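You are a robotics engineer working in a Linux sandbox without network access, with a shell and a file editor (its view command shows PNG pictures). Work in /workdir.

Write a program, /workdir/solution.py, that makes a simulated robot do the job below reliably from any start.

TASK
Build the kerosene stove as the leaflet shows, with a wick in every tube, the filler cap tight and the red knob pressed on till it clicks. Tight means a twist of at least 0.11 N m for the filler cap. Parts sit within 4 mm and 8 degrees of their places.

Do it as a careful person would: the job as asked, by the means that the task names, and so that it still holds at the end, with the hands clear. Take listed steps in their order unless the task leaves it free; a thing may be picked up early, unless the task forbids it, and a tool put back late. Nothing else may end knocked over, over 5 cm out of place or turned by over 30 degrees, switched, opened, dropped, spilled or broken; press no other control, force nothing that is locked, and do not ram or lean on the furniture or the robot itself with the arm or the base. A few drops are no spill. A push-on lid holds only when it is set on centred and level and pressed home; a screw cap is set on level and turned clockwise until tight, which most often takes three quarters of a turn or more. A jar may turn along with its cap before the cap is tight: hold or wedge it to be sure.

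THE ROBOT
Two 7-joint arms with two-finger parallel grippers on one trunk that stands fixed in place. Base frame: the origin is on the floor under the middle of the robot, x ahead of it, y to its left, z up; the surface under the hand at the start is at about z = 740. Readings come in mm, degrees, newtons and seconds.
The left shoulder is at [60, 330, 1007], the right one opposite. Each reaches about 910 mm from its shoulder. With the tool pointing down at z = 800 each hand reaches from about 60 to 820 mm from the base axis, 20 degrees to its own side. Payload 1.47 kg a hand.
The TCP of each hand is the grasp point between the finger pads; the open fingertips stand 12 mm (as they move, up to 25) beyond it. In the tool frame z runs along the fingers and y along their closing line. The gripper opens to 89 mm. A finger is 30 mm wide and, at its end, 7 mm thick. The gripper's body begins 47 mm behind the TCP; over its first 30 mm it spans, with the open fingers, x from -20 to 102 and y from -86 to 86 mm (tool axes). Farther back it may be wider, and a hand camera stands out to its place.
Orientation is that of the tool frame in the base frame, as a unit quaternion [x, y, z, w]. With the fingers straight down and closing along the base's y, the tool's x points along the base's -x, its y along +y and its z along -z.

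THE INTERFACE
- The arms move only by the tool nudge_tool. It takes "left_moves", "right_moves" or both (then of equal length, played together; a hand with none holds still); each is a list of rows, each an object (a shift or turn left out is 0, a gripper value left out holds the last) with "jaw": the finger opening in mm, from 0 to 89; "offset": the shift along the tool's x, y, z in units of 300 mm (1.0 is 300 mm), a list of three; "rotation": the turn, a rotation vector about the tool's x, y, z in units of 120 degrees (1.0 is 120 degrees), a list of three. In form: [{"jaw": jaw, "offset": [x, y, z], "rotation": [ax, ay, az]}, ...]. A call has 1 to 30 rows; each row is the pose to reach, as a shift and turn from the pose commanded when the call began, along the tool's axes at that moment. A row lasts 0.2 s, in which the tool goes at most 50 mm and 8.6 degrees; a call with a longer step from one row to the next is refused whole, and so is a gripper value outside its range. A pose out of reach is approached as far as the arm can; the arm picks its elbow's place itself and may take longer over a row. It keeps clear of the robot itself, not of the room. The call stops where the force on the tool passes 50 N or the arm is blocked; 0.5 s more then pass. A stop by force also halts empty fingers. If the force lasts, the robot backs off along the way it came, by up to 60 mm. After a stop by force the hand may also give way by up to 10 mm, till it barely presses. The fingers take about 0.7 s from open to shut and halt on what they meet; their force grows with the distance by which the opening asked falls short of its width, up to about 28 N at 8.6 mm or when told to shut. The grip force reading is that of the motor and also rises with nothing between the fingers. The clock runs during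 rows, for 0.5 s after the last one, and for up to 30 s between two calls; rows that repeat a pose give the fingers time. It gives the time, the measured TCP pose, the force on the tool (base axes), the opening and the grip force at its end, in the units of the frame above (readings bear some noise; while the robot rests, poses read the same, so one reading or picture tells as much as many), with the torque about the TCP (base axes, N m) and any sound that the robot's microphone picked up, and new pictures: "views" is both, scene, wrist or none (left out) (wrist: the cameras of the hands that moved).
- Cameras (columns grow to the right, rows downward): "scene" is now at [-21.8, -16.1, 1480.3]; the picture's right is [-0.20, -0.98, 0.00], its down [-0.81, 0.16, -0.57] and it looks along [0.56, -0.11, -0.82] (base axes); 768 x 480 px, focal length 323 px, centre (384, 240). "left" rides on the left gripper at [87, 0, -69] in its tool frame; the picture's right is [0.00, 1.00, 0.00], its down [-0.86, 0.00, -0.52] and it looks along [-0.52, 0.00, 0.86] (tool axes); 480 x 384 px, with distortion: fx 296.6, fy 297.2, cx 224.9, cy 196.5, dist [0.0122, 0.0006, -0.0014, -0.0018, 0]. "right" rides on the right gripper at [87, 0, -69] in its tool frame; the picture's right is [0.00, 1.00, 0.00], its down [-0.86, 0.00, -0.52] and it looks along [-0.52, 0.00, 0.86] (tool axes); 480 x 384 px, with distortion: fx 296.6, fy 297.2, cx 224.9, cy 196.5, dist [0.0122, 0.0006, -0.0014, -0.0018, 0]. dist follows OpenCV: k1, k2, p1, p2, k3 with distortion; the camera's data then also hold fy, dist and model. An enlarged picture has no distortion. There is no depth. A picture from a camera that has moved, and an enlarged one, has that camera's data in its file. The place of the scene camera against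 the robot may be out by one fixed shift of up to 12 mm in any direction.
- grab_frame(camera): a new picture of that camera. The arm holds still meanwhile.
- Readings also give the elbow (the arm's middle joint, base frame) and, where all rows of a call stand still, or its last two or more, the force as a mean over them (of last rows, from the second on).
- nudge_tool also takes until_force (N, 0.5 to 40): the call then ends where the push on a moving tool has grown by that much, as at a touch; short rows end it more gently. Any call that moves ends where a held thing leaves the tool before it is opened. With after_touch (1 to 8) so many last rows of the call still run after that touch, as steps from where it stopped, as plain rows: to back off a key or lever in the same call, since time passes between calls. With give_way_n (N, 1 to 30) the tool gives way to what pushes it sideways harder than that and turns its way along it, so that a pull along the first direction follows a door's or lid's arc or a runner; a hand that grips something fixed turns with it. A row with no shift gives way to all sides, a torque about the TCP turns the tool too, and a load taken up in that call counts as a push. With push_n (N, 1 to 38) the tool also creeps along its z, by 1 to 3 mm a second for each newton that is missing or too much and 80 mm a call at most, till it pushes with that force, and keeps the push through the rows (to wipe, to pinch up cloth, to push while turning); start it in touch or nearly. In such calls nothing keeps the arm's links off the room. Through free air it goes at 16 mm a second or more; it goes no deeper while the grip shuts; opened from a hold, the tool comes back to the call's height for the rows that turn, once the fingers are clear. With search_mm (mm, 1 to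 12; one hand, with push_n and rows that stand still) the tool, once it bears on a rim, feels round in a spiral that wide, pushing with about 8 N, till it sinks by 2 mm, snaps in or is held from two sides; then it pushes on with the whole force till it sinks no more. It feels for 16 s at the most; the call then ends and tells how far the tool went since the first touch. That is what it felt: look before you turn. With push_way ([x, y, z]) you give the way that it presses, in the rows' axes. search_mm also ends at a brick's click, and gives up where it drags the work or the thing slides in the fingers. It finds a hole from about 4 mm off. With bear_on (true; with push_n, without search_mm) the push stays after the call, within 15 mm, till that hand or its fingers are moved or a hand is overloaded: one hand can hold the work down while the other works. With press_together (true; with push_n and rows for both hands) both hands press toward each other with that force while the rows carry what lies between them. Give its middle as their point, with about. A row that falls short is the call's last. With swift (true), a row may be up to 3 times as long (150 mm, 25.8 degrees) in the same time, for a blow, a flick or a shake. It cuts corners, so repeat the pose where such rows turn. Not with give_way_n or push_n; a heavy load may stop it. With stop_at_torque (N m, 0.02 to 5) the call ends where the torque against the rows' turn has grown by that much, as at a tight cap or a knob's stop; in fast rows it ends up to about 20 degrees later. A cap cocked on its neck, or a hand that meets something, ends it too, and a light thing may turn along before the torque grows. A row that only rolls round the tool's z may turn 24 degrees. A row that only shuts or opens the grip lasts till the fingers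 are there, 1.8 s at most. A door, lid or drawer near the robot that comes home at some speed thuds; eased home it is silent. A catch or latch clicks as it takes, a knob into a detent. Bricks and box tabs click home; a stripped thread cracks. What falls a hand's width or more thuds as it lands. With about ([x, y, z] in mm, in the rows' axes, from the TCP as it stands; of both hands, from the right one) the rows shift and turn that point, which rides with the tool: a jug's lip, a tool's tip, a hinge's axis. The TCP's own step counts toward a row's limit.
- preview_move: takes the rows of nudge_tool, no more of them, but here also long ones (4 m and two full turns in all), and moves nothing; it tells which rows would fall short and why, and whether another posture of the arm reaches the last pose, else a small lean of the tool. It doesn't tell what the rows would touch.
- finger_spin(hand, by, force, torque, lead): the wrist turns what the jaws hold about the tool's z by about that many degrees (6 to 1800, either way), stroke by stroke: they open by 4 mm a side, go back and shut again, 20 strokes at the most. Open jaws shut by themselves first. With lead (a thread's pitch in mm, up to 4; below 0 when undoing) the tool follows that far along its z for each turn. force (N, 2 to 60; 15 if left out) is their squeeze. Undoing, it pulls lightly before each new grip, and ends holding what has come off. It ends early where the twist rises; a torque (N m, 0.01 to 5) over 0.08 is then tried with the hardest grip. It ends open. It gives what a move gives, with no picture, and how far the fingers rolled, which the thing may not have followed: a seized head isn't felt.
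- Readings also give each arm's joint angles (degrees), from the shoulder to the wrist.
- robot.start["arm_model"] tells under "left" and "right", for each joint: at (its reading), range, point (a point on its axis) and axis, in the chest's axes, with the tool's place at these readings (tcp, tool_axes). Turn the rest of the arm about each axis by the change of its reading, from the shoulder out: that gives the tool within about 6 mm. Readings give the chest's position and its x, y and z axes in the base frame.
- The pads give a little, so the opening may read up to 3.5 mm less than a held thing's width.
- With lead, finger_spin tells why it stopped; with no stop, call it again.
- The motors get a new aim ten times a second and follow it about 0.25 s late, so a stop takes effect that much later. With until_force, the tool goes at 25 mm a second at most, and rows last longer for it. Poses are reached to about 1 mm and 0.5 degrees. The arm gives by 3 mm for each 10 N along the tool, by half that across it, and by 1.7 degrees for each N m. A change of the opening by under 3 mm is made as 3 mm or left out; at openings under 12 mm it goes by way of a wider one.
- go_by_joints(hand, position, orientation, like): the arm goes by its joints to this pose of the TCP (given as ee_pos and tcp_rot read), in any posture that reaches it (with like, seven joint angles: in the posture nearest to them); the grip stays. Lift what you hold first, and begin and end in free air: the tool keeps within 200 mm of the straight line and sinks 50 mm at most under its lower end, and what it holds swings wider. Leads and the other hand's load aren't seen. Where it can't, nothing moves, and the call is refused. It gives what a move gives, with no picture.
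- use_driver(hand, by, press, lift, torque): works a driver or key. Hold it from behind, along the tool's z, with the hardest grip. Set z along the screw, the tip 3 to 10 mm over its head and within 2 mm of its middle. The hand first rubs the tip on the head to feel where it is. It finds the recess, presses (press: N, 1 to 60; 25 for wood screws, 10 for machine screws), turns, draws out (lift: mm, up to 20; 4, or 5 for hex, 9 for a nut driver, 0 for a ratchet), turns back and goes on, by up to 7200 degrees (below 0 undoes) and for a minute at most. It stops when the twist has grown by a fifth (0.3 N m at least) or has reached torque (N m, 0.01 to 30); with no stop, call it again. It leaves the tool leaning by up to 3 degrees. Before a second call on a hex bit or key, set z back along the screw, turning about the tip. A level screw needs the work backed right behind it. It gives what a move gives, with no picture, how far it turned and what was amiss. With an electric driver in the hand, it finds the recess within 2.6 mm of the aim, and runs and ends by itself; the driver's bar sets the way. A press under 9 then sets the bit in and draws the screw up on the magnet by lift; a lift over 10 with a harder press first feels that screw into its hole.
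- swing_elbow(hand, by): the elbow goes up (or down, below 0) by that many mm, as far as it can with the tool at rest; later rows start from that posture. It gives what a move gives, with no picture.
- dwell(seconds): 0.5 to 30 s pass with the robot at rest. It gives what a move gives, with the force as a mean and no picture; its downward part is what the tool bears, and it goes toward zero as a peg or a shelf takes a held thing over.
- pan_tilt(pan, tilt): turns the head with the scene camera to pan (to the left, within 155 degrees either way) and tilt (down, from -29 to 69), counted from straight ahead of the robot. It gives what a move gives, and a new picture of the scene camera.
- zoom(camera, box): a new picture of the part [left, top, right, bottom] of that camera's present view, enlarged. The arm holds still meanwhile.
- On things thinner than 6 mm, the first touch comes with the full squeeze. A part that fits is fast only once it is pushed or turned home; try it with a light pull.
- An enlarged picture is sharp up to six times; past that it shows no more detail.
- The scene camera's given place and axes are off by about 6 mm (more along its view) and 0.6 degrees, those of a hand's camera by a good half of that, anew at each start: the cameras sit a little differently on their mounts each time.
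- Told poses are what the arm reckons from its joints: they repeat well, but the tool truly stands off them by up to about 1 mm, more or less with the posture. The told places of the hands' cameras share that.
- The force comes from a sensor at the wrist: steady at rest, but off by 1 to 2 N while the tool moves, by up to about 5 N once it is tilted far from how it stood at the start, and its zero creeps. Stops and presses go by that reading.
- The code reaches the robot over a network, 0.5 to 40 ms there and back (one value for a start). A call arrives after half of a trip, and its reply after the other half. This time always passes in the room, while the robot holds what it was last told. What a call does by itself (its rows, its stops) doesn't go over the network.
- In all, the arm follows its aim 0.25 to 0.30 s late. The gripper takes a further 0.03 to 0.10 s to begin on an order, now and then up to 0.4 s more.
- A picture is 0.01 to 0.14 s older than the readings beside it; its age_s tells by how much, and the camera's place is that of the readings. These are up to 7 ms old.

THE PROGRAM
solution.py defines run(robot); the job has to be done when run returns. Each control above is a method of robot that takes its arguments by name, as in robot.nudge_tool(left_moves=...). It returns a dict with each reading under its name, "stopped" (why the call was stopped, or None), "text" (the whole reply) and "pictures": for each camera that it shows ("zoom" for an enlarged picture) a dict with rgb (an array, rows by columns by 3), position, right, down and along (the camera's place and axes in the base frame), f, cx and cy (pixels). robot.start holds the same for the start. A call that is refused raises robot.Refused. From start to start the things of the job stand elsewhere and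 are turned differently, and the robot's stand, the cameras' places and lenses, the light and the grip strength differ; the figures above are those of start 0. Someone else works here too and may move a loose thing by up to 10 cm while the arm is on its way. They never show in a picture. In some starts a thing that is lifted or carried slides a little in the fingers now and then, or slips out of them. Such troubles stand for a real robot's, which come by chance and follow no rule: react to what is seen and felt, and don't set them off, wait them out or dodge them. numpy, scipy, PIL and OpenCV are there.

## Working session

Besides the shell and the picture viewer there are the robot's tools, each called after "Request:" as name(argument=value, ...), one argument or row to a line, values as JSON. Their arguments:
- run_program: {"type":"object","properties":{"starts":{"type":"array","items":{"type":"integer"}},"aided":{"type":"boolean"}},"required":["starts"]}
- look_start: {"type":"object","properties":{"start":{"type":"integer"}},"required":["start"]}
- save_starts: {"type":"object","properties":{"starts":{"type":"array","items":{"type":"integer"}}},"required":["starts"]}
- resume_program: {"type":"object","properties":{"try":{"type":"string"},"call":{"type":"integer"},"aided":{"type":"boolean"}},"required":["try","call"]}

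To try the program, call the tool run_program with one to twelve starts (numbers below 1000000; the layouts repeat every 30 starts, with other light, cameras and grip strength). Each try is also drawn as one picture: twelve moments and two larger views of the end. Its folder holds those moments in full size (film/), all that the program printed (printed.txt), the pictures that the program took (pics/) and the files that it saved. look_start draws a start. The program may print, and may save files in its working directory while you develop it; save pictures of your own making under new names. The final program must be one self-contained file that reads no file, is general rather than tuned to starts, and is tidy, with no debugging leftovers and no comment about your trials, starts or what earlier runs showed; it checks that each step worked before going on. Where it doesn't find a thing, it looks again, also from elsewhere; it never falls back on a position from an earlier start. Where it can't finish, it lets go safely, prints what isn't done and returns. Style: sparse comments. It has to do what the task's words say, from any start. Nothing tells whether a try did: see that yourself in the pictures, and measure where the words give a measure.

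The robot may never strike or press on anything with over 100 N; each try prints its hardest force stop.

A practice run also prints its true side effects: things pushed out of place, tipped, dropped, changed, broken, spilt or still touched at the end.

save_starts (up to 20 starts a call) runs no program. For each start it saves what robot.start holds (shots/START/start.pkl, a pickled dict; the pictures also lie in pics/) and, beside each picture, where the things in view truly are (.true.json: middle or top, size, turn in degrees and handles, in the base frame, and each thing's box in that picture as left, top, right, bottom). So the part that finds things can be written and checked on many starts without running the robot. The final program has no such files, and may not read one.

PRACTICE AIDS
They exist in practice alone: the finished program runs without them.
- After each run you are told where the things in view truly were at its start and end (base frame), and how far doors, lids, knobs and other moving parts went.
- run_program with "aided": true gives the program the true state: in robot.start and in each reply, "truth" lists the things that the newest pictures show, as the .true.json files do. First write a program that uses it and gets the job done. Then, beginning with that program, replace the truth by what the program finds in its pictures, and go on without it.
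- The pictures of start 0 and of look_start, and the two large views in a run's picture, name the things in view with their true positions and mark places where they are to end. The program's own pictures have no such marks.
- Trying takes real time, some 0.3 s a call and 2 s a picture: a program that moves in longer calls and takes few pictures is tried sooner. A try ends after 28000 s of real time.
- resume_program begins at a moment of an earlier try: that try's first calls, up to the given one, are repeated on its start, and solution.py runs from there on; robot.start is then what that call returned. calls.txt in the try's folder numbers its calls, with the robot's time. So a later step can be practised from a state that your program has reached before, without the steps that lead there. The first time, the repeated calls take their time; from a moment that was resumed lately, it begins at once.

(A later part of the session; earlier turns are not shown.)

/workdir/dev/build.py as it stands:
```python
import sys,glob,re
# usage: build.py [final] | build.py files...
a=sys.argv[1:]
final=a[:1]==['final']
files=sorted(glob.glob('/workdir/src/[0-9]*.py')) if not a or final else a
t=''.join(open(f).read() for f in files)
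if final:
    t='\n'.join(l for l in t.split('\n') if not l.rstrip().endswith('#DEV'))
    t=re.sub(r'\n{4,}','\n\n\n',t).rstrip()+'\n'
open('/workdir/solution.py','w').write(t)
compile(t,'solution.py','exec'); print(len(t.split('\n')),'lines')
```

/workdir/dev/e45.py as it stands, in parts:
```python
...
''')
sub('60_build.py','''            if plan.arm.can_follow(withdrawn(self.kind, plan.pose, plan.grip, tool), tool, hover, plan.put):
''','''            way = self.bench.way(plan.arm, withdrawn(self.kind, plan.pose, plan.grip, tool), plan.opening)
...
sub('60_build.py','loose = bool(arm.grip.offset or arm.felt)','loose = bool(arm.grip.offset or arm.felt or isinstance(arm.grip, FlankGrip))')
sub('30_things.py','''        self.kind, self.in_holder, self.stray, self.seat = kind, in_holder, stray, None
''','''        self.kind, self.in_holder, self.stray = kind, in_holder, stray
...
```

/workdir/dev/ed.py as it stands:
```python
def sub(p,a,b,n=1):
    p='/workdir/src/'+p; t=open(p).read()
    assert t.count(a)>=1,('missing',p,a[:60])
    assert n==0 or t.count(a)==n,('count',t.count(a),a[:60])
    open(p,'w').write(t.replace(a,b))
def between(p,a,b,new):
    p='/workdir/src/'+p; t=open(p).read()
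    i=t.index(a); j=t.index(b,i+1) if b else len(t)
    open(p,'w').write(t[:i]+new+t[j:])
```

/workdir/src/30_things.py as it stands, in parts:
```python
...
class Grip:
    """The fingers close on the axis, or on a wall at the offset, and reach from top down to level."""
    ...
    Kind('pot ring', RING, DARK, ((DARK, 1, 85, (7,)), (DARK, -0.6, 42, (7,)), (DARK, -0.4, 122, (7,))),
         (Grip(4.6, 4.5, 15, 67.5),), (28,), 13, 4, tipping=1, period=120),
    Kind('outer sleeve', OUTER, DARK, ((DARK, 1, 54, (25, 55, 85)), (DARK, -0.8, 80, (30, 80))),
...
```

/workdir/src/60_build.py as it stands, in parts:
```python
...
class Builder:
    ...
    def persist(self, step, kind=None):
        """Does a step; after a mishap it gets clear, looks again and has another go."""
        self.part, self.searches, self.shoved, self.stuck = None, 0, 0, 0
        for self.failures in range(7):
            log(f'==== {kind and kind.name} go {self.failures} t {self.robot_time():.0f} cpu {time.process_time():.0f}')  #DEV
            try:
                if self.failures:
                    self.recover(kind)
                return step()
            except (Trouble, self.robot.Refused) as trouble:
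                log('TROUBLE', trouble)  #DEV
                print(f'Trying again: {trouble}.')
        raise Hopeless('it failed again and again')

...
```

```bash
cd /workdir && python3 - <<'E'
import sys; sys.path.insert(0,'dev')
from ed import *
sub('30_things.py',"(Grip(4.6, 4.5, 15, 67.5),), (28,), 13, 4","(Grip(4.6, 4.5, 15, 67.5),), (55, 28), 13, 4")
sub('60_build.py',"for self.failures in range(7):","for self.failures in range(9):")
E
python3 dev/build.py && python3 -c "import solution" && sed -n '/^class Thing/,$p' src/30_things.py
```

```text
2290 lines
class Thing:
    shape: Shape
    pose: np.ndarray

    @property
    def cloud(self):
        return carry(self.pose, self.shape.cloud)

    def hides(self, points, eye):
        back = inverse(self.pose)
        return self.shape.hides(carry(back, points), carry(back, eye))

    def distance(self, points):
        return self.shape.distance(carry(inverse(self.pose), points))


class Leaflet(Thing):
    def distance(self, points):
        x, y, z = carry(inverse(self.pose), points).T
        return np.max([0.5 * z - 0.87 * x - 6, np.abs(y) - 212, x - 300], 0)


class Part(Thing):
    """A stray part does not stand as it was laid out. A fitted one has a seat in the tank's frame."""

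    def __init__(self, kind, pose, in_holder=False, stray=False):
        super().__init__(kind.shape, pose)
        self.kind, self.in_holder, self.stray = kind, in_holder, stray
        self.examined, self.seat = False, None

    @property
    def axes(self):
        return self.pose @ shift(z=self.kind.height / 2)

    @property
    def middle(self):
        return self.axes[:3, 3]

    @property
    def tipping(self):
        """How far its lean is in doubt."""
        return 0.5 if self.in_holder else max(self.kind.tipping, 3 if self.examined else 9 * self.stray)

    def clashes(self, things):
        """Tells whether it takes up the room of one of the things."""
        kind, cloud = self.kind, self.cloud
        hull = Thing(tube(kind.radius, 0, kind.height), self.pose)
        things = [thing for thing in things if norm(thing.pose[:2, 3] - self.middle[:2]) < 300]
        peers = [thing for thing in things if isinstance(thing, Part) and abs(thing.kind.radius - kind.radius) < 6]
        return (any(np.mean(thing.distance(cloud) < -1) > 0.15 for thing in things)
                or any(hull.distance([peer.middle])[0] < 3 for peer in peers))

    def flat(self):
        """The nearest pose in which it rests flat on the table, a board or the tank."""
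        hinge, angle = np.cross(UP, self.pose[:3, 2]), lean(self.pose)
        hinge *= (90 * round(angle / 90) - angle) / (norm(hinge) + 1e-9)
        pose = shift(*self.middle) @ turn(*hinge) @ shift(*-self.middle) @ self.pose
        lowest = self.shape.lowest(pose)
        return shift(z=min(TABLE - lowest, BOARD - lowest, SHELF - lowest, key=abs)) @ pose


# ---------------------------------------------------------------- finding things

class Area:
    """A rectangle of the table as a grid, and the views that show it."""

    def __init__(self, views, low, high, step=2.0):
        self.views, self.step = views, step
        self.xy = np.stack(np.meshgrid(*(np.arange(a, b, step) for a, b in zip(low, high)), indexing='ij'), -1)

    def flatten(self, view, image, z):
        """A view's map as it lies on the level plane at that height."""
        corner = np.array([[0, self.step, self.xy[0, 0, 0]], [self.step, 0, self.xy[0, 0, 1]], [0, 0, z], [0, 0, 1]])
        lens = np.array([[view.f, 0, view.centre[0]], [0, view.f, view.centre[1]], [0, 0, 1]])
        return cv2.warpPerspective(image, lens @ inverse(view.pose)[:3] @ corner, self.xy.shape[1::-1],
                                   flags=cv2.INTER_LINEAR | cv2.WARP_INVERSE_MAP)

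    def paint(self, paint, z):
        """The share of the views in which each point at that height shows the paint."""
        total = np.zeros(self.xy.shape, np.float32)
        for view in self.views:
            total += self.flatten(view, view.painted(paint), z)
        return total[..., 0] / (total[..., 1] + 75)

    def novelty(self, z):
        """Lower where the views show no change."""
        changes = [self.flatten(view, view.changed, z) for view in self.views if view.before]
        return 0.35 + 0.65 * np.max(changes, 0) if changes else np.ones(self.xy.shape[:2], np.float32)

    def grains(self, heights, known):
        """The edges on which the views agree at each height, apart from those of the known things."""
        totals = np.zeros((len(heights),) + self.xy.shape[:2] + (3,), np.float32)
        for view in self.views:
            scale = view.scale(np.r_[self.xy.mean((0, 1)), TABLE])
            weight, unknown = np.float32(min(scale, 1.5) ** 2 / 255), view.unexplained(known, min(scale, 3))
            for total, z in zip(totals, heights):
                free = weight * cv2.erode(self.flatten(view, view.free, z), None)[..., None]
                grain = grain_of(self.flatten(view, view.blurred(0.8), z), 1.0)
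                total[..., :2] += free * grain * (self.flatten(view, unknown, z) > 128)[..., None]
                total[..., 2:] += free
        return totals[..., :2] / (totals[..., 2:] + 0.5)

    def gather(self, image, points, values=1.0):
        """At each place, the mean of a map at these offsets from it, times the values."""
        reach = int(np.abs(points).max() / self.step) + 4
        cells = np.arange(-reach, reach + 1) * self.step
        along_x, along_y = (np.maximum(1 - np.abs(cells - points[:, i, None]) / self.step, 0) for i in (0, 1))
        return cv2.filter2D(image, -1, np.float32((along_x.T * values) @ along_y / len(points)))

    def likeness(self, marks):
        score = 0
        for paint, weight, radius, heights in marks:
            found = sum(self.paint(paint, TABLE + 5 + z) for z in heights) / len(heights)
            found = cv2.GaussianBlur(found, (0, 0), (1 + 0.03 * radius) / self.step)
            score = score + weight * self.gather(found, circle(0, 0, radius, 0, 12 + 2 * radius)[0])
        return score

    def outlined(self, grain, points, tangents):
        """At each place, how well the edges follow an outline."""
        tx, ty = tangents[:, 0], tangents[:, 1]
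        return self.gather(grain[..., 0], points, tx * tx - ty * ty) - self.gather(grain[..., 1], points, 2 * tx * ty)

    def peaks(self, score, apart):
        score = score.copy()
        while score.max() > 0.1:
            cell = np.unravel_index(score.argmax(), score.shape)
            yield float(score[cell]), cell
            score[norm(self.xy - self.xy[cell]) < apart] = 0


def standing_guesses(kind, area, others):
    """Likely parts by their colours, as they stand on the table or in holders."""
    score = area.likeness(kind.marks)
    for other in others:
        if not kind.tumbles or other.kind is STOVE:
            score[norm(area.xy - other.middle[:2]) < other.kind.radius + 0.6 * kind.radius] = 0
    floor = BOARD if kind.holder else TABLE + 5 * (kind.tipping > 0)
    for likeness, cell in area.peaks(score, 8 + kind.radius):
        yield likeness, Part(kind, shift(*area.xy[cell], floor), in_holder=kind.holder is not None)


def stray_guesses(kind, area, floors, known):
    """Likely parts by their outline from above, standing or lying on any of the floors."""
    radius, half = kind.radius, kind.height / 2
    rim, level = max(row[2:] for row in kind.shape.rims)
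    ways = {level: [(kind.rest(), *circle(0, 0, rim, 0, 48))]}
    if kind.may_lie:
        sides = [segment((-half, y, 0), (half, y, 0), 30) for y in (-radius, radius)]
        ends = [segment((x, -radius, 0), (x, radius, 0), int(30 * radius / half)) for x in (-half, half)]
        beyond = [(points + (half + 12) * np.sign(points[:, :1]) * [1, 0, 0], tangents[:, [1, 0, 2]])
                  for points, tangents in (segment((-15, y, 0), (15, y, 0), 8) for y in (-radius, radius))]
        lines = [np.vstack(rows) for rows in zip(*sides, *ends, *beyond)]
        ways[radius] = [(kind.rest(90, angle), *(carry(turn(z=angle), rows) for rows in lines))
                        for angle in np.arange(0, 180, min(15, 220 / half))]
    best, poses = np.zeros(area.xy.shape[:2], np.float32), []
    which = np.zeros(best.shape, int)
    for level, rests in ways.items():
        for floor, grain in zip(floors, area.grains(floors + level, known)):
            grain = cv2.GaussianBlur(grain, (0, 0), (0.5 + 0.06 * radius) / area.step)
            tint = (0.3 + area.paint(kind.paint, floor + level)) * area.novelty(floor + level)
            for rest, points, tangents in rests:
                score = area.outlined(grain, points, tangents) * area.gather(tint, 0.6 * points)
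                which[score > best], best = len(poses), np.maximum(best, score)
                poses.append(shift(z=floor) @ rest)
    return [(likeness, Part(kind, shift(*area.xy[cell]) @ poses[which[cell]], stray=True))
            for likeness, cell in itertools.islice(area.peaks(best, 5 + 0.6 * kind.span), 40)]


def best_turn(shape, pose, views, others, period):
    """The pose turned about its own axis, and shifted a little, to where the pictures support it best."""
    changes = np.array([[x, y, 0, 0, 0, 0] for x in range(-9, 10, 3) for y in range(-9, 10, 3)], float)
    options = []
    for angle in range(0, period, 4):
        fit = Fit(shape, pose @ turn(z=angle), pose, [0] * 6, views, others)
        support = sum((o.support(changes, 3.5 * o.scale) for o in fit.outlines(6.0)), np.zeros(len(changes)))
        fit.change = changes[support.argmax()]
        options.append((support.max(), fit.pose))
    return max(options, key=lambda option: option[0])[1]


def nearest_views(views, point, count, others=()):
    def worth(view):
        hidden = view.robot_hides(point[None])[0] or any(other.hides(point[None], view.eye)[0] for other in others)
        return view.scale(point) * view.covers(view.project(point), 0) * (1 - 0.7 * hidden)

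    return [view for view in sorted(views, key=worth, reverse=True)[:count] if worth(view) > 0]


def telltale_support(kind, fit):
    """Above 0 where the telltale shows, below 0 where it should and does not."""
    if kind.telltale is None:
        return 0.0
    sign = Fit(kind.telltale, fit.pose, fit.axes, [0] * 6, fit.views, fit.others)
    sign.slips = fit.slips
    return sign.quality(2.5) - 0.3 * sign.seen / (sign.seen + 10)


def recognise(part, views, others):
    """Moves a guessed part to its best fit in the views and gives the quality of that."""
    kind, poses = part.kind, [part.pose]
    others = [other for other in others if norm(other.pose[:2, 3] - part.middle[:2]) < 260]
    views = nearest_views(views, part.middle, 5, others)
    if kind.period:
        poses = [best_turn(kind.shape, part.pose, views[:2], others, kind.period)]
    elif kind.tumbles:
        poses += [shift(*part.middle) @ turn(z=angle) @ turn(y=tip) @ shift(z=-kind.height / 2)
                  for tip, angle in [(0, 0), (180, 0)] + [(90, angle) for angle in range(0, 360, 30)]]
    elif kind.telltale and not part.in_holder:
        poses.append(part.pose @ kind.flip)
    stray, tipping = 2.5 + 0.05 * kind.radius, part.tipping
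    doubt = [stray, stray, (4 + 0.05 * kind.span * part.stray) if tipping > 0.5 else 1, tipping, tipping, 2 * bool(kind.period)]
    shape = kind.shape + kind.holder if part.in_holder else kind.shape
    fits = [Fit(shape, pose, pose @ shift(z=kind.height / 2), doubt, views, others).search().refine() for pose in poses]
    worths = [fit.quality() + 0.5 * telltale_support(kind, fit) for fit in fits]
    fit = fits[np.argmax(worths)]
    if len(fits) > 1: log('   ways', sorted([(round(w, 2), round(f.quality(), 2), round(lean(f.pose))) for w, f in zip(worths, fits)])[::-1][:5])  #DEV
    part.pose = fit.pose @ kind.flip if kind.reversible and lean(fit.pose) > 90 else fit.pose
    if part.in_holder:
        bare = Fit(kind.shape, fit.pose, fit.axes, [0] * 6, views, others + [Thing(kind.holder, fit.pose)])
        bare.slips = fit.slips
        return min(fit.quality(), bare.quality() + 0.1)
    return fit.quality()


def close_fit(part, views, others):
    """The exact pose of a known part; resting flat where the pictures allow that."""
    kind, tipping, spin = part.kind, 0.6 * part.tipping, 1.5 * bool(part.kind.period)
    shape = kind.shape + kind.holder if part.in_holder else kind.shape
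    others = [other for other in others if other.shape is not kind.holder or norm(other.pose[:2, 3] - part.middle[:2]) > 15]
    doubt = [2.5, 2.5, 0.3 if part.in_holder else 2, tipping, tipping, spin]
    fit = Fit(shape, part.pose, part.axes, doubt, views, others).search().align().refine()
    flat = Part(kind, Part(kind, fit.pose).flat())
    if norm(turn_of(inverse(flat.pose) @ fit.pose)) < 0.7 * part.tipping and norm(flat.pose[:3, 3] - fit.pose[:3, 3]) < 6:
        doubt = [1.5, 1.5, 0.2, 0.1, 0.1, 2 if 45 < lean(flat.pose) < 135 else spin]
        level = Fit(shape, flat.pose, shift(*flat.middle), doubt, views, others).search(3).align().refine()
        return level if level.quality() > fit.quality() - 0.1 else fit
    return fit


def detect(count, guesses, views, others):
    """The best fitting of the guessed parts that take up no room of the others."""
    tried, found = [], []
    for likeness, part in itertools.islice((guess for guess in guesses if not guess[1].clashes(others)), count + 14):
        if len(found) == count and min(worth for worth, _, other in tried if other in found) > likeness + 0.7:
            break
        quality = recognise(part, views, others)
        tried.append((quality + likeness, quality, part))
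        found = []
        for worth, quality, part in sorted(tried, key=lambda row: -row[0]):
            if len(found) < count and (quality > 0.42 or quality > 0.3 and worth > 0.8) and not part.clashes(others + found):
                found.append(part)
    if tried: log(part.kind.name, [(round(w - q, 2), round(q, 2)) for w, q, _ in tried])  #DEV
    return found


def find_leaflet(views, tank):
    """The leaflet stands behind the work, facing the robot."""
    fits = []
    for x, y in itertools.product(range(140, 400, 80), range(-360, 460, 80)):
        pose = shift(tank[0] + x, tank[1] + y, TABLE)
        fits.append(Fit(LEAFLET, pose, pose, [30, 30, 0, 0, 0, 6], views[:1]).search(7, 300))
    fits = sorted(fits, key=Fit.quality)[-3:]
    fits = [Fit(LEAFLET, fit.pose, fit.pose, [6, 6, 1, 0, 0.5, 1.5], views).search(5) for fit in fits]
    best = max(fits, key=Fit.quality)
    log('leaflet', best.pose[:2, 3], round(heading(best.pose)), round(best.quality(), 2))  #DEV
    return [Leaflet(LEAFLET_BULK, best.pose)] if best.quality() > 0.25 else []
```

Request:
run_program(
  starts=[144,145,146,147,148,149,150,151,152,159],
)

```text
start 144: the program ran to its end; ended at 2782 s after 1713 calls; force stops 0; side effects: none; picture: runs/028_start144/film.png
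truly, at the start (base frame, mm): stove tank middle [486.0, -95.0, 790.0], turned -100.0 degrees; wick middle [367.0, 314.0, 776.0], turned -94.0 degrees; wick middle [364.0, 274.0, 776.0], turned -94.0 degrees; wick middle [361.0, 234.0, 776.0], turned -94.0 degrees; wick middle [359.0, 194.0, 776.0], turned -94.0 degrees; wick middle [356.0, 154.0, 776.0], turned -94.0 degrees; wick middle [409.0, 311.0, 776.0], turned -94.0 degrees; wick middle [406.0, 271.0, 776.0], turned -94.0 degrees; wick middle [403.0, 231.0, 776.0], turned -94.0 degrees; wick middle [400.0, 191.0, 776.0], turned -94.0 degrees; wick middle [397.0, 151.0, 776.0], turned -94.0 degrees; inner sleeve middle [720.0, -200.0, 782.0], turned -157.0 degrees; outer sleeve middle [357.0, -523.0, 796.0], turned -123.0 degrees; heat shield middle [671.0, -460.0, 804.0], turned -44.0 degrees; flame spreader middle [513.0, -290.0, 762.0], turned -90.0 degrees; stove leg middle [350.0, -280.0, 818.0], turned -90.0 degrees
truly, at the end (base frame, mm): stove tank middle [487.0, -94.0, 790.0], turned -99.0 degrees; wick middle [456.0, -64.0, 838.0], turned -133.0 degrees; wick middle [444.0, -87.0, 838.0], turned -134.0 degrees; wick middle [448.0, -114.0, 838.0], turned -124.0 degrees; wick middle [507.0, -55.0, 838.0], turned -109.0 degrees; wick middle [527.0, -74.0, 838.0], turned -104.0 degrees; wick middle [467.0, -133.0, 838.0], turned -138.0 degrees; wick middle [480.0, -51.0, 838.0], turned -128.0 degrees; wick middle [494.0, -138.0, 838.0], turned -123.0 degrees; wick middle [519.0, -125.0, 838.0], turned -119.0 degrees; wick middle [531.0, -101.0, 838.0], turned -109.0 degrees; inner sleeve middle [487.0, -95.0, 853.0], turned -141.0 degrees; outer sleeve middle [488.0, -95.0, 853.0], turned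 -59.0 degrees; heat shield middle [487.0, -94.0, 852.0], turned -1.0 degrees; flame spreader middle [487.0, -95.0, 901.0], turned -64.0 degrees; stove leg middle [428.0, -168.0, 864.0], turned -65.0 degrees
Trying again: the fingers met something on the way to the filler cap.
Trying again: the fingers met something on the way to the wick.
Trying again: no hand can bring the wick to its place.
Trying again: no wick is to be seen.
Trying again: the fingers met something on the way to the leg.
Trying again: the fingers met something on the way to the leg.
The stove is built.

start 145: the program ran to its end; ended at 997 s after 631 calls; force stops 0; side effects: none; picture: runs/028_start145/film.png
truly, at the start (base frame, mm): stove tank middle [484.0, 18.0, 790.0], turned -7.0 degrees; wick middle [295.0, 405.0, 776.0], turned -90.0 degrees; wick middle [295.0, 365.0, 776.0], turned -90.0 degrees; wick middle [295.0, 325.0, 776.0], turned -90.0 degrees; wick middle [295.0, 285.0, 776.0], turned -90.0 degrees; wick middle [295.0, 245.0, 776.0], turned -90.0 degrees; wick middle [337.0, 405.0, 776.0], turned -90.0 degrees; wick middle [337.0, 365.0, 776.0], turned -90.0 degrees; wick middle [337.0, 325.0, 776.0], turned -90.0 degrees; wick middle [337.0, 285.0, 776.0], turned -90.0 degrees; wick middle [337.0, 245.0, 776.0], turned -90.0 degrees; inner sleeve middle [598.0, -162.0, 789.0], turned -114.0 degrees; outer sleeve middle [311.0, -351.0, 799.0], turned 123.0 degrees; heat shield middle [550.0, -395.0, 805.0], turned -60.0 degrees; flame spreader middle [463.0, -190.0, 762.0], turned -90.0 degrees; stove leg middle [300.0, -180.0, 818.0], turned -90.0 degrees
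truly, at the end (base frame, mm): stove tank middle [483.0, 19.0, 790.0], turned -6.0 degrees; wick middle [440.0, 10.0, 838.0], turned -148.0 degrees; wick middle [453.0, -14.0, 838.0], turned -149.0 degrees; wick middle [478.0, -25.0, 838.0], turned -124.0 degrees; wick middle [505.0, -20.0, 838.0], turned -161.0 degrees; wick middle [523.0, 0.0, 838.0], turned -106.0 degrees; wick middle [442.0, 37.0, 838.0], turned -141.0 degrees; wick middle [461.0, 57.0, 838.0], turned -131.0 degrees; wick middle [488.0, 62.0, 838.0], turned -121.0 degrees; wick middle [513.0, 51.0, 838.0], turned -110.0 degrees; wick middle [526.0, 28.0, 838.0], turned -106.0 degrees; inner sleeve middle [484.0, 19.0, 853.0], turned -92.0 degrees; outer sleeve middle [483.0, 19.0, 853.0], turned -148.0 degrees; heat shield middle [483.0, 19.0, 852.0], turned -16.0 degrees; flame spreader middle [484.0, 19.0, 901.0], turned -71.0 degrees; stove leg middle [395.0, -19.0, 864.0], turned -81.0 degrees
The stove is built.

start 146: the program ran to its end; ended at 1002 s after 629 calls; force stops 0; side effects: none; picture: runs/028_start146/film.png
truly, at the start (base frame, mm): stove tank middle [427.0, -27.0, 790.0], turned -89.0 degrees; wick middle [315.0, 355.0, 776.0], turned -91.0 degrees; wick middle [314.0, 315.0, 776.0], turned -91.0 degrees; wick middle [314.0, 275.0, 776.0], turned -91.0 degrees; wick middle [313.0, 235.0, 776.0], turned -91.0 degrees; wick middle [313.0, 195.0, 776.0], turned -91.0 degrees; wick middle [357.0, 355.0, 776.0], turned -91.0 degrees; wick middle [356.0, 315.0, 776.0], turned -91.0 degrees; wick middle [356.0, 275.0, 776.0], turned -91.0 degrees; wick middle [355.0, 235.0, 776.0], turned -91.0 degrees; wick middle [355.0, 195.0, 776.0],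 turned -91.0 degrees; inner sleeve middle [579.0, -253.0, 791.0], turned -177.0 degrees; outer sleeve middle [290.0, -487.0, 796.0], turned 119.0 degrees; heat shield middle [540.0, -502.0, 804.0], turned 44.0 degrees; flame spreader middle [463.0, -263.0, 762.0], turned 113.0 degrees; stove leg middle [303.0, -237.0, 818.0], turned -90.0 degrees
truly, at the end (base frame, mm): stove tank middle [428.0, -29.0, 790.0], turned -89.0 degrees; wick middle [443.0, -70.0, 838.0], turned -115.0 degrees; wick middle [392.0, -4.0, 838.0], turned -140.0 degrees; wick middle [413.0, 13.0, 838.0], turned -129.0 degrees; wick middle [441.0, 13.0, 838.0], turned -120.0 degrees; wick middle [463.0, -2.0, 838.0], turned -110.0 degrees; wick middle [473.0, -27.0, 838.0], turned -105.0 degrees; inner sleeve middle [429.0, -29.0, 853.0], turned -145.0 degrees; outer sleeve middle [427.0, -29.0, 853.0], turned -159.0 degrees; heat shield middle [429.0, -28.0, 852.0], turned 106.0 degrees; flame spreader middle [430.0, -29.0, 901.0], turned 144.0 degrees; stove leg middle [379.0, 53.0, 864.0], turned -58.0 degrees; stove leg middle [382.0, -112.0, 864.0], turned -84.0 degrees; stove leg middle [523.0, -27.0, 864.0], turned -69.0 degrees; pot ring middle [427.0, -29.0, 933.0], turned -89.0 degrees; filler cap middle [477.0, -109.0, 810.0], turned -149.0 degrees
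The stove is built.

start 147: the program ran to its end; ended at 985 s after 612 calls; force stops 0; side effects: none; picture: runs/028_start147/film.png
truly, at the start (base frame, mm): stove tank middle [535.0, 64.0, 790.0], turned -97.0 degrees; wick middle [345.0, 455.0, 776.0], turned -90.0 degrees; wick middle [345.0, 415.0, 776.0], turned -90.0 degrees; wick middle [345.0, 375.0, 776.0], turned -90.0 degrees; wick middle [345.0, 335.0, 776.0], turned -90.0 degrees; wick middle [345.0, 295.0, 776.0], turned -90.0 degrees; wick middle [387.0, 455.0, 776.0], turned -90.0 degrees; wick middle [387.0, 415.0, 776.0], turned -90.0 degrees; wick middle [387.0, 375.0, 776.0], turned -90.0 degrees; wick middle [387.0, 335.0, 776.0], turned -90.0 degrees; wick middle [387.0, 295.0, 776.0], turned -90.0 degrees; inner sleeve middle [727.0, -82.0, 782.0], turned -161.0 degrees; outer sleeve middle [354.0, -348.0, 798.0], turned 99.0 degrees; heat shield middle [616.0, -343.0, 803.0], turned -36.0 degrees; flame spreader middle [505.0, -156.0, 762.0], turned -179.0 degrees; stove leg middle [330.0, -121.0, 818.0], turned -88.0 degrees
truly, at the end (base frame, mm): stove tank middle [536.0, 64.0, 790.0], turned -96.0 degrees; wick middle [492.0, 69.0, 838.0], turned -147.0 degrees; wick middle [503.0, 93.0, 838.0], turned -136.0 degrees; wick middle [527.0, 108.0, 838.0], turned -126.0 degrees; wick middle [554.0, 104.0, 838.0], turned -116.0 degrees; wick middle [574.0, 85.0, 838.0], turned -106.0 degrees; wick middle [497.0, 43.0, 838.0], turned -145.0 degrees; wick middle [518.0, 24.0, 838.0], turned -136.0 degrees; wick middle [545.0, 21.0, 838.0], turned -131.0 degrees; wick middle [569.0, 34.0, 838.0], turned -126.0 degrees; wick middle [580.0, 59.0, 838.0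], turned -111.0 degrees; inner sleeve middle [536.0, 64.0, 853.0], turned -142.0 degrees; outer sleeve middle [535.0, 65.0, 853.0], turned 153.0 degrees; heat shield middle [536.0, 63.0, 852.0], turned 9.0 degrees; flame spreader middle [537.0, 64.0, 901.0], turned -160.0 degrees; stove leg middle [479.0, -12.0, 864.0], turned -74.0 degrees
The stove is built.

start 148: the program ran to its end; ended at 1057 s after 666 calls; force stops 0; side effects: none; picture: runs/028_start148/film.png
truly, at the start (base frame, mm): stove tank middle [519.0, -40.0, 790.0], turned -89.0 degrees; wick middle [357.0, 345.0, 776.0], turned -88.0 degrees; wick middle [359.0, 305.0, 776.0], turned -88.0 degrees; wick middle [360.0, 265.0, 776.0], turned -88.0 degrees; wick middle [362.0, 225.0, 776.0], turned -88.0 degrees; wick middle [364.0, 185.0, 776.0], turned -88.0 degrees; wick middle [399.0, 347.0, 776.0], turned -88.0 degrees; wick middle [401.0, 307.0, 776.0], turned -88.0 degrees; wick middle [402.0, 267.0, 776.0], turned -88.0 degrees; wick middle [404.0, 227.0, 776.0], turned -88.0 degrees; wick middle [405.0, 187.0, 776.0], turned -88.0 degrees; inner sleeve middle [343.0, -57.0, 782.0], turned 65.0 degrees; outer sleeve middle [364.0, -335.0, 799.0], turned 12.0 degrees; heat shield middle [486.0, -501.0, 804.0], turned 93.0 degrees; flame spreader middle [493.0, -240.0, 762.0], turned -88.0 degrees; stove leg middle [329.0, -236.0, 818.0], turned -88.0 degrees
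truly, at the end (base frame, mm): stove tank middle [520.0, -40.0, 790.0], turned -89.0 degrees; wick middle [476.0, -41.0, 838.0], turned -127.0 degrees; wick middle [484.0, -66.0, 838.0], turned -126.0 degrees; wick middle [507.0, -82.0, 838.0], turned -116.0 degrees; wick middle [534.0, -82.0, 838.0], turned -112.0 degrees; wick middle [556.0, -65.0, 838.0], turned -102.0 degrees; wick middle [484.0, -15.0, 838.0], turned -131.0 degrees; wick middle [505.0, 2.0, 838.0], turned -122.0 degrees; wick middle [532.0, 2.0, 838.0], turned -116.0 degrees; wick middle [555.0, -14.0, 838.0], turned -107.0 degrees; wick middle [564.0, -39.0, 838.0], turned -101.0 degrees; inner sleeve middle [521.0, -39.0, 853.0], turned 51.0 degrees; outer sleeve middle [520.0, -39.0, 853.0], turned 37.0 degrees; heat shield middle [521.0, -39.0, 852.0], turned 150.0 degrees; flame spreader middle [521.0, -39.0, 901.0], turned -67.0 degrees; stove leg middle [471.0, 41.0, 864.0], turned -66.0 degrees
Trying again: the red knob is not where it was.
The stove is built.

start 149: the program ran to its end; ended at 995 s after 619 calls; force stops 0; side effects: none; picture: runs/028_start149/film.png
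truly, at the start (base frame, mm): stove tank middle [515.0, -40.0, 790.0], turned -90.0 degrees; wick middle [345.0, 355.0, 776.0], turned -90.0 degrees; wick middle [345.0, 315.0, 776.0], turned -90.0 degrees; wick middle [345.0, 275.0, 776.0], turned -90.0 degrees; wick middle [345.0, 235.0, 776.0], turned -90.0 degrees; wick middle [345.0, 195.0, 776.0], turned -90.0 degrees; wick middle [387.0, 355.0, 776.0], turned -90.0 degrees; wick middle [387.0, 315.0, 776.0], turned -90.0 degrees; wick middle [387.0, 275.0, 776.0], turned -90.0 degrees; wick middle [387.0, 235.0, 776.0], turned -90.0 degrees; wick middle [387.0, 195.0, 776.0], turned -90.0 degrees; inner sleeve middle [708.0, -163.0, 782.0], turned 126.0 degrees; outer sleeve middle [344.0, -443.0, 797.0], turned -90.0 degrees; heat shield middle [649.0, -417.0, 804.0], turned 145.0 degrees; flame spreader middle [513.0, -240.0, 762.0], turned -90.0 degrees; stove leg middle [350.0, -230.0, 818.0], turned -90.0 degrees
truly, at the end (base frame, mm): stove tank middle [516.0, -40.0, 790.0], turned -90.0 degrees; wick middle [472.0, -41.0, 838.0], turned -145.0 degrees; wick middle [480.0, -66.0, 838.0], turned -130.0 degrees; wick middle [502.0, -82.0, 838.0], turned -119.0 degrees; wick middle [529.0, -82.0, 838.0], turned -115.0 degrees; wick middle [552.0, -67.0, 838.0], turned -100.0 degrees; wick middle [480.0, -15.0, 838.0], turned -135.0 degrees; wick middle [502.0, 1.0, 838.0], turned -125.0 degrees; wick middle [530.0, 1.0, 838.0], turned -115.0 degrees; wick middle [552.0, -15.0, 838.0], turned -110.0 degrees; wick middle [561.0, -40.0, 838.0], turned -104.0 degrees; inner sleeve middle [517.0, -40.0, 853.0], turned 145.0 degrees; outer sleeve middle [516.0, -40.0, 853.0], turned -23.0 degrees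; heat shield middle [516.0, -41.0, 852.0], turned -166.0 degrees; flame spreader middle [517.0, -40.0, 901.0], turned -70.0 degrees; stove leg middle [468.0, 42.0, 864.0], turned -70.0 degrees
The stove is built.

start 150: the program ran to its end; ended at 977 s after 601 calls; force stops 0; side effects: none; picture: runs/028_start150/film.png
truly, at the start (base frame, mm): stove tank middle [442.0, -39.0, 790.0], turned 176.0 degrees; wick middle [304.0, 354.0, 776.0], turned -91.0 degrees; wick middle [303.0, 314.0, 776.0], turned -91.0 degrees; wick middle [302.0, 274.0, 776.0], turned -91.0 degrees; wick middle [301.0, 235.0, 776.0], turned -91.0 degrees; wick middle [300.0, 195.0, 776.0], turned -91.0 degrees; wick middle [346.0, 353.0, 776.0], turned -91.0 degrees; wick middle [345.0, 313.0, 776.0], turned -91.0 degrees; wick middle [344.0, 273.0, 776.0], turned -91.0 degrees; wick middle [343.0, 233.0, 776.0], turned -91.0 degrees; wick middle [342.0, 193.0, 776.0], turned -91.0 degrees; inner sleeve middle [347.0, -324.0, 791.0], turned 99.0 degrees; outer sleeve middle [325.0, -488.0, 796.0], turned 131.0 degrees; heat shield middle [594.0, -417.0, 806.0], turned -13.0 degrees; flame spreader middle [481.0, -259.0, 762.0], turned 93.0 degrees; stove leg middle [318.0, -239.0, 818.0], turned -87.0 degrees
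truly, at the end (base frame, mm): stove tank middle [442.0, -39.0, 790.0], turned 176.0 degrees; wick middle [400.0, -50.0, 838.0], turned -149.0 degrees; wick middle [414.0, -72.0, 838.0], turned -150.0 degrees; wick middle [439.0, -83.0, 838.0], turned -126.0 degrees; wick middle [465.0, -77.0, 838.0], turned -116.0 degrees; wick middle [484.0, -56.0, 838.0], turned -106.0 degrees; wick middle [402.0, -22.0, 838.0], turned -141.0 degrees; wick middle [419.0, -2.0, 838.0], turned -131.0 degrees; wick middle [445.0, 5.0, 838.0], turned -126.0 degrees; wick middle [471.0, -6.0, 838.0], turned -106.0 degrees; wick middle [486.0, -29.0, 838.0], turned -105.0 degrees; inner sleeve middle [441.0, -39.0, 853.0], turned 135.0 degrees; outer sleeve middle [442.0, -38.0, 853.0], turned -154.0 degrees; heat shield middle [441.0, -40.0, 852.0], turned 32.0 degrees; flame spreader middle [442.0, -39.0, 901.0], turned 119.0 degrees; stove leg middle [364.0, 14.0, 864.0], turned -62.0 degrees
The stove is built.

start 151: the program ran to its end; ended at 1108 s after 707 calls; force stops 0; side effects: none; picture: runs/028_start151/film.png
truly, at the start (base frame, mm): stove tank middle [476.0, 62.0, 790.0], turned -81.0 degrees; wick middle [295.0, 455.0, 776.0], turned -90.0 degrees; wick middle [295.0, 415.0, 776.0], turned -90.0 degrees; wick middle [295.0, 375.0, 776.0], turned -90.0 degrees; wick middle [295.0, 335.0, 776.0], turned -90.0 degrees; wick middle [295.0, 295.0, 776.0], turned -90.0 degrees; wick middle [337.0, 455.0, 776.0], turned -90.0 degrees; wick middle [337.0, 415.0, 776.0], turned -90.0 degrees; wick middle [337.0, 375.0, 776.0], turned -90.0 degrees; wick middle [337.0, 335.0, 776.0], turned -90.0 degrees; wick middle [337.0, 295.0, 776.0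], turned -90.0 degrees; inner sleeve middle [754.0, -74.0, 782.0], turned 17.0 degrees; outer sleeve middle [298.0, -350.0, 797.0], turned 171.0 degrees; heat shield middle [493.0, -308.0, 806.0], turned 175.0 degrees; flame spreader middle [463.0, -140.0, 762.0], turned -90.0 degrees; stove leg middle [300.0, -130.0, 818.0], turned -90.0 degrees
truly, at the end (base frame, mm): stove tank middle [477.0, 62.0, 790.0], turned -81.0 degrees; wick middle [433.0, 55.0, 838.0], turned -151.0 degrees; wick middle [446.0, 31.0, 838.0], turned -146.0 degrees; wick middle [470.0, 18.0, 838.0], turned -141.0 degrees; wick middle [497.0, 22.0, 838.0], turned -175.0 degrees; wick middle [516.0, 41.0, 838.0], turned -126.0 degrees; wick middle [437.0, 82.0, 838.0], turned -146.0 degrees; wick middle [457.0, 101.0, 838.0], turned -136.0 degrees; wick middle [483.0, 105.0, 838.0], turned -126.0 degrees; wick middle [508.0, 93.0, 838.0], turned -121.0 degrees; wick middle [520.0, 69.0, 838.0], turned -111.0 degrees; inner sleeve middle [477.0, 61.0, 853.0], turned 40.0 degrees; outer sleeve middle [476.0, 63.0, 853.0], turned -123.0 degrees; heat shield middle [476.0, 62.0, 852.0], turned -157.0 degrees; flame spreader middle [477.0, 61.0, 901.0], turned -71.0 degrees; stove leg middle [417.0, 136.0, 864.0], turned -72.0 degrees
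Trying again: the heat shield is not where it was.
The stove is built.

start 152: the program ran to its end; ended at 1072 s after 671 calls; force stops 0; side effects: none; picture: runs/028_start152/film.png
truly, at the start (base frame, mm): stove tank middle [528.0, 72.0, 790.0], turned -96.0 degrees; wick middle [345.0, 455.0, 776.0], turned -90.0 degrees; wick middle [345.0, 415.0, 776.0], turned -90.0 degrees; wick middle [345.0, 375.0, 776.0], turned -90.0 degrees; wick middle [345.0, 335.0, 776.0], turned -90.0 degrees; wick middle [345.0, 295.0, 776.0], turned -90.0 degrees; wick middle [387.0, 455.0, 776.0], turned -90.0 degrees; wick middle [387.0, 415.0, 776.0], turned -90.0 degrees; wick middle [387.0, 375.0, 776.0], turned -90.0 degrees; wick middle [387.0, 335.0, 776.0], turned -90.0 degrees; wick middle [387.0, 295.0, 776.0], turned -90.0 degrees; inner sleeve middle [646.0, -159.0, 791.0], turned -35.0 degrees; outer sleeve middle [415.0, -332.0, 799.0], turned -58.0 degrees; heat shield middle [627.0, -355.0, 804.0], turned 20.0 degrees; flame spreader middle [526.0, -144.0, 762.0], turned -98.0 degrees; stove leg middle [367.0, -110.0, 818.0], turned -98.0 degrees
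truly, at the end (base frame, mm): stove tank middle [528.0, 72.0, 790.0], turned -96.0 degrees; wick middle [485.0, 77.0, 838.0], turned -146.0 degrees; wick middle [496.0, 101.0, 838.0], turned -136.0 degrees; wick middle [519.0, 115.0, 838.0], turned -126.0 degrees; wick middle [546.0, 112.0, 838.0], turned -116.0 degrees; wick middle [566.0, 95.0, 838.0], turned -106.0 degrees; wick middle [490.0, 50.0, 838.0], turned -146.0 degrees; wick middle [511.0, 32.0, 838.0], turned -135.0 degrees; wick middle [538.0, 29.0, 838.0], turned -131.0 degrees; wick middle [562.0, 43.0, 838.0], turned -120.0 degrees; wick middle [572.0, 68.0, 838.0], turned -111.0 degrees; inner sleeve middle [529.0, 73.0, 853.0], turned -11.0 degrees; outer sleeve middle [529.0, 73.0, 853.0], turned -24.0 degrees; heat shield middle [529.0, 72.0, 852.0], turned 94.0 degrees; flame spreader middle [529.0, 73.0, 901.0], turned -83.0 degrees; stove leg middle [473.0, -5.0, 864.0], turned -84.0 degrees
Trying again: the flame spreader slipped out of the fingers.
The stove is built.

start 159: the program ran to its end; ended at 3548 s after 1813 calls; force stops 0; side effects: none; picture: runs/028_start159/film.png
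truly, at the start (base frame, mm): stove tank middle [723.0, 12.0, 790.0], turned -90.0 degrees; wick middle [552.0, 411.0, 776.0], turned -93.0 degrees; wick middle [550.0, 371.0, 776.0], turned -93.0 degrees; wick middle [547.0, 331.0, 776.0], turned -93.0 degrees; wick middle [545.0, 291.0, 776.0], turned -93.0 degrees; wick middle [542.0, 251.0, 776.0], turned -93.0 degrees; wick middle [594.0, 408.0, 776.0], turned -93.0 degrees; wick middle [592.0, 369.0, 776.0], turned -93.0 degrees; wick middle [589.0, 329.0, 776.0], turned -93.0 degrees; wick middle [587.0, 289.0, 776.0], turned -93.0 degrees; wick middle [584.0, 249.0, 776.0], turned -93.0 degrees; inner sleeve middle [855.0, -164.0, 788.0], turned -53.0 degrees; outer sleeve middle [563.0, -367.0, 799.0], turned -161.0 degrees; heat shield middle [756.0, -390.0, 806.0], turned 25.0 degrees; flame spreader middle [712.0, -214.0, 762.0], turned 147.0 degrees; stove leg middle [550.0, -180.0, 818.0], turned -90.0 degrees
truly, at the end (base frame, mm): stove tank middle [722.0, 11.0, 790.0], turned -90.0 degrees; wick middle [678.0, 11.0, 838.0], turned -133.0 degrees; wick middle [686.0, -15.0, 838.0], turned -129.0 degrees; wick middle [708.0, 53.0, 838.0], turned -119.0 degrees; wick middle [735.0, -31.0, 838.0], turned -145.0 degrees; wick middle [757.0, -15.0, 838.0], turned -147.0 degrees; wick middle [686.0, 37.0, 838.0], turned -128.0 degrees; wick middle [708.0, -30.0, 838.0], turned -133.0 degrees; wick middle [736.0, 53.0, 838.0], turned -113.0 degrees; wick middle [757.0, 37.0, 838.0], turned -147.0 degrees; wick middle [766.0, 11.0, 838.0], turned -143.0 degrees; inner sleeve middle [722.0, 11.0, 853.0], turned -76.0 degrees; outer sleeve middle [722.0, 10.0, 853.0], turned -128.0 degrees; heat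 shield middle [721.0, 11.0, 852.0], turned 57.0 degrees; flame spreader middle [723.0, 11.0, 901.0], turned 128.0 degrees; stove leg middle [550.0, -180.0, 818.0], turned -90.0 degrees
Trying again: the flame spreader slipped out of the fingers.
Trying again: the leg does not line up.
Trying again: the leg does not line up.
Trying again: the leg slipped out of the fingers.
Trying again: there is no room to take the leg.
Trying again: there is no room to take the leg.
Trying again: there is no room to take the leg.
Trying again: there is no room to take the leg.
Trying again: there is no room to take the leg.
Trying again: there is no room to take the leg.
Stopping: it failed again and again.
Not done: 3 x leg, 1 x pot ring.
```

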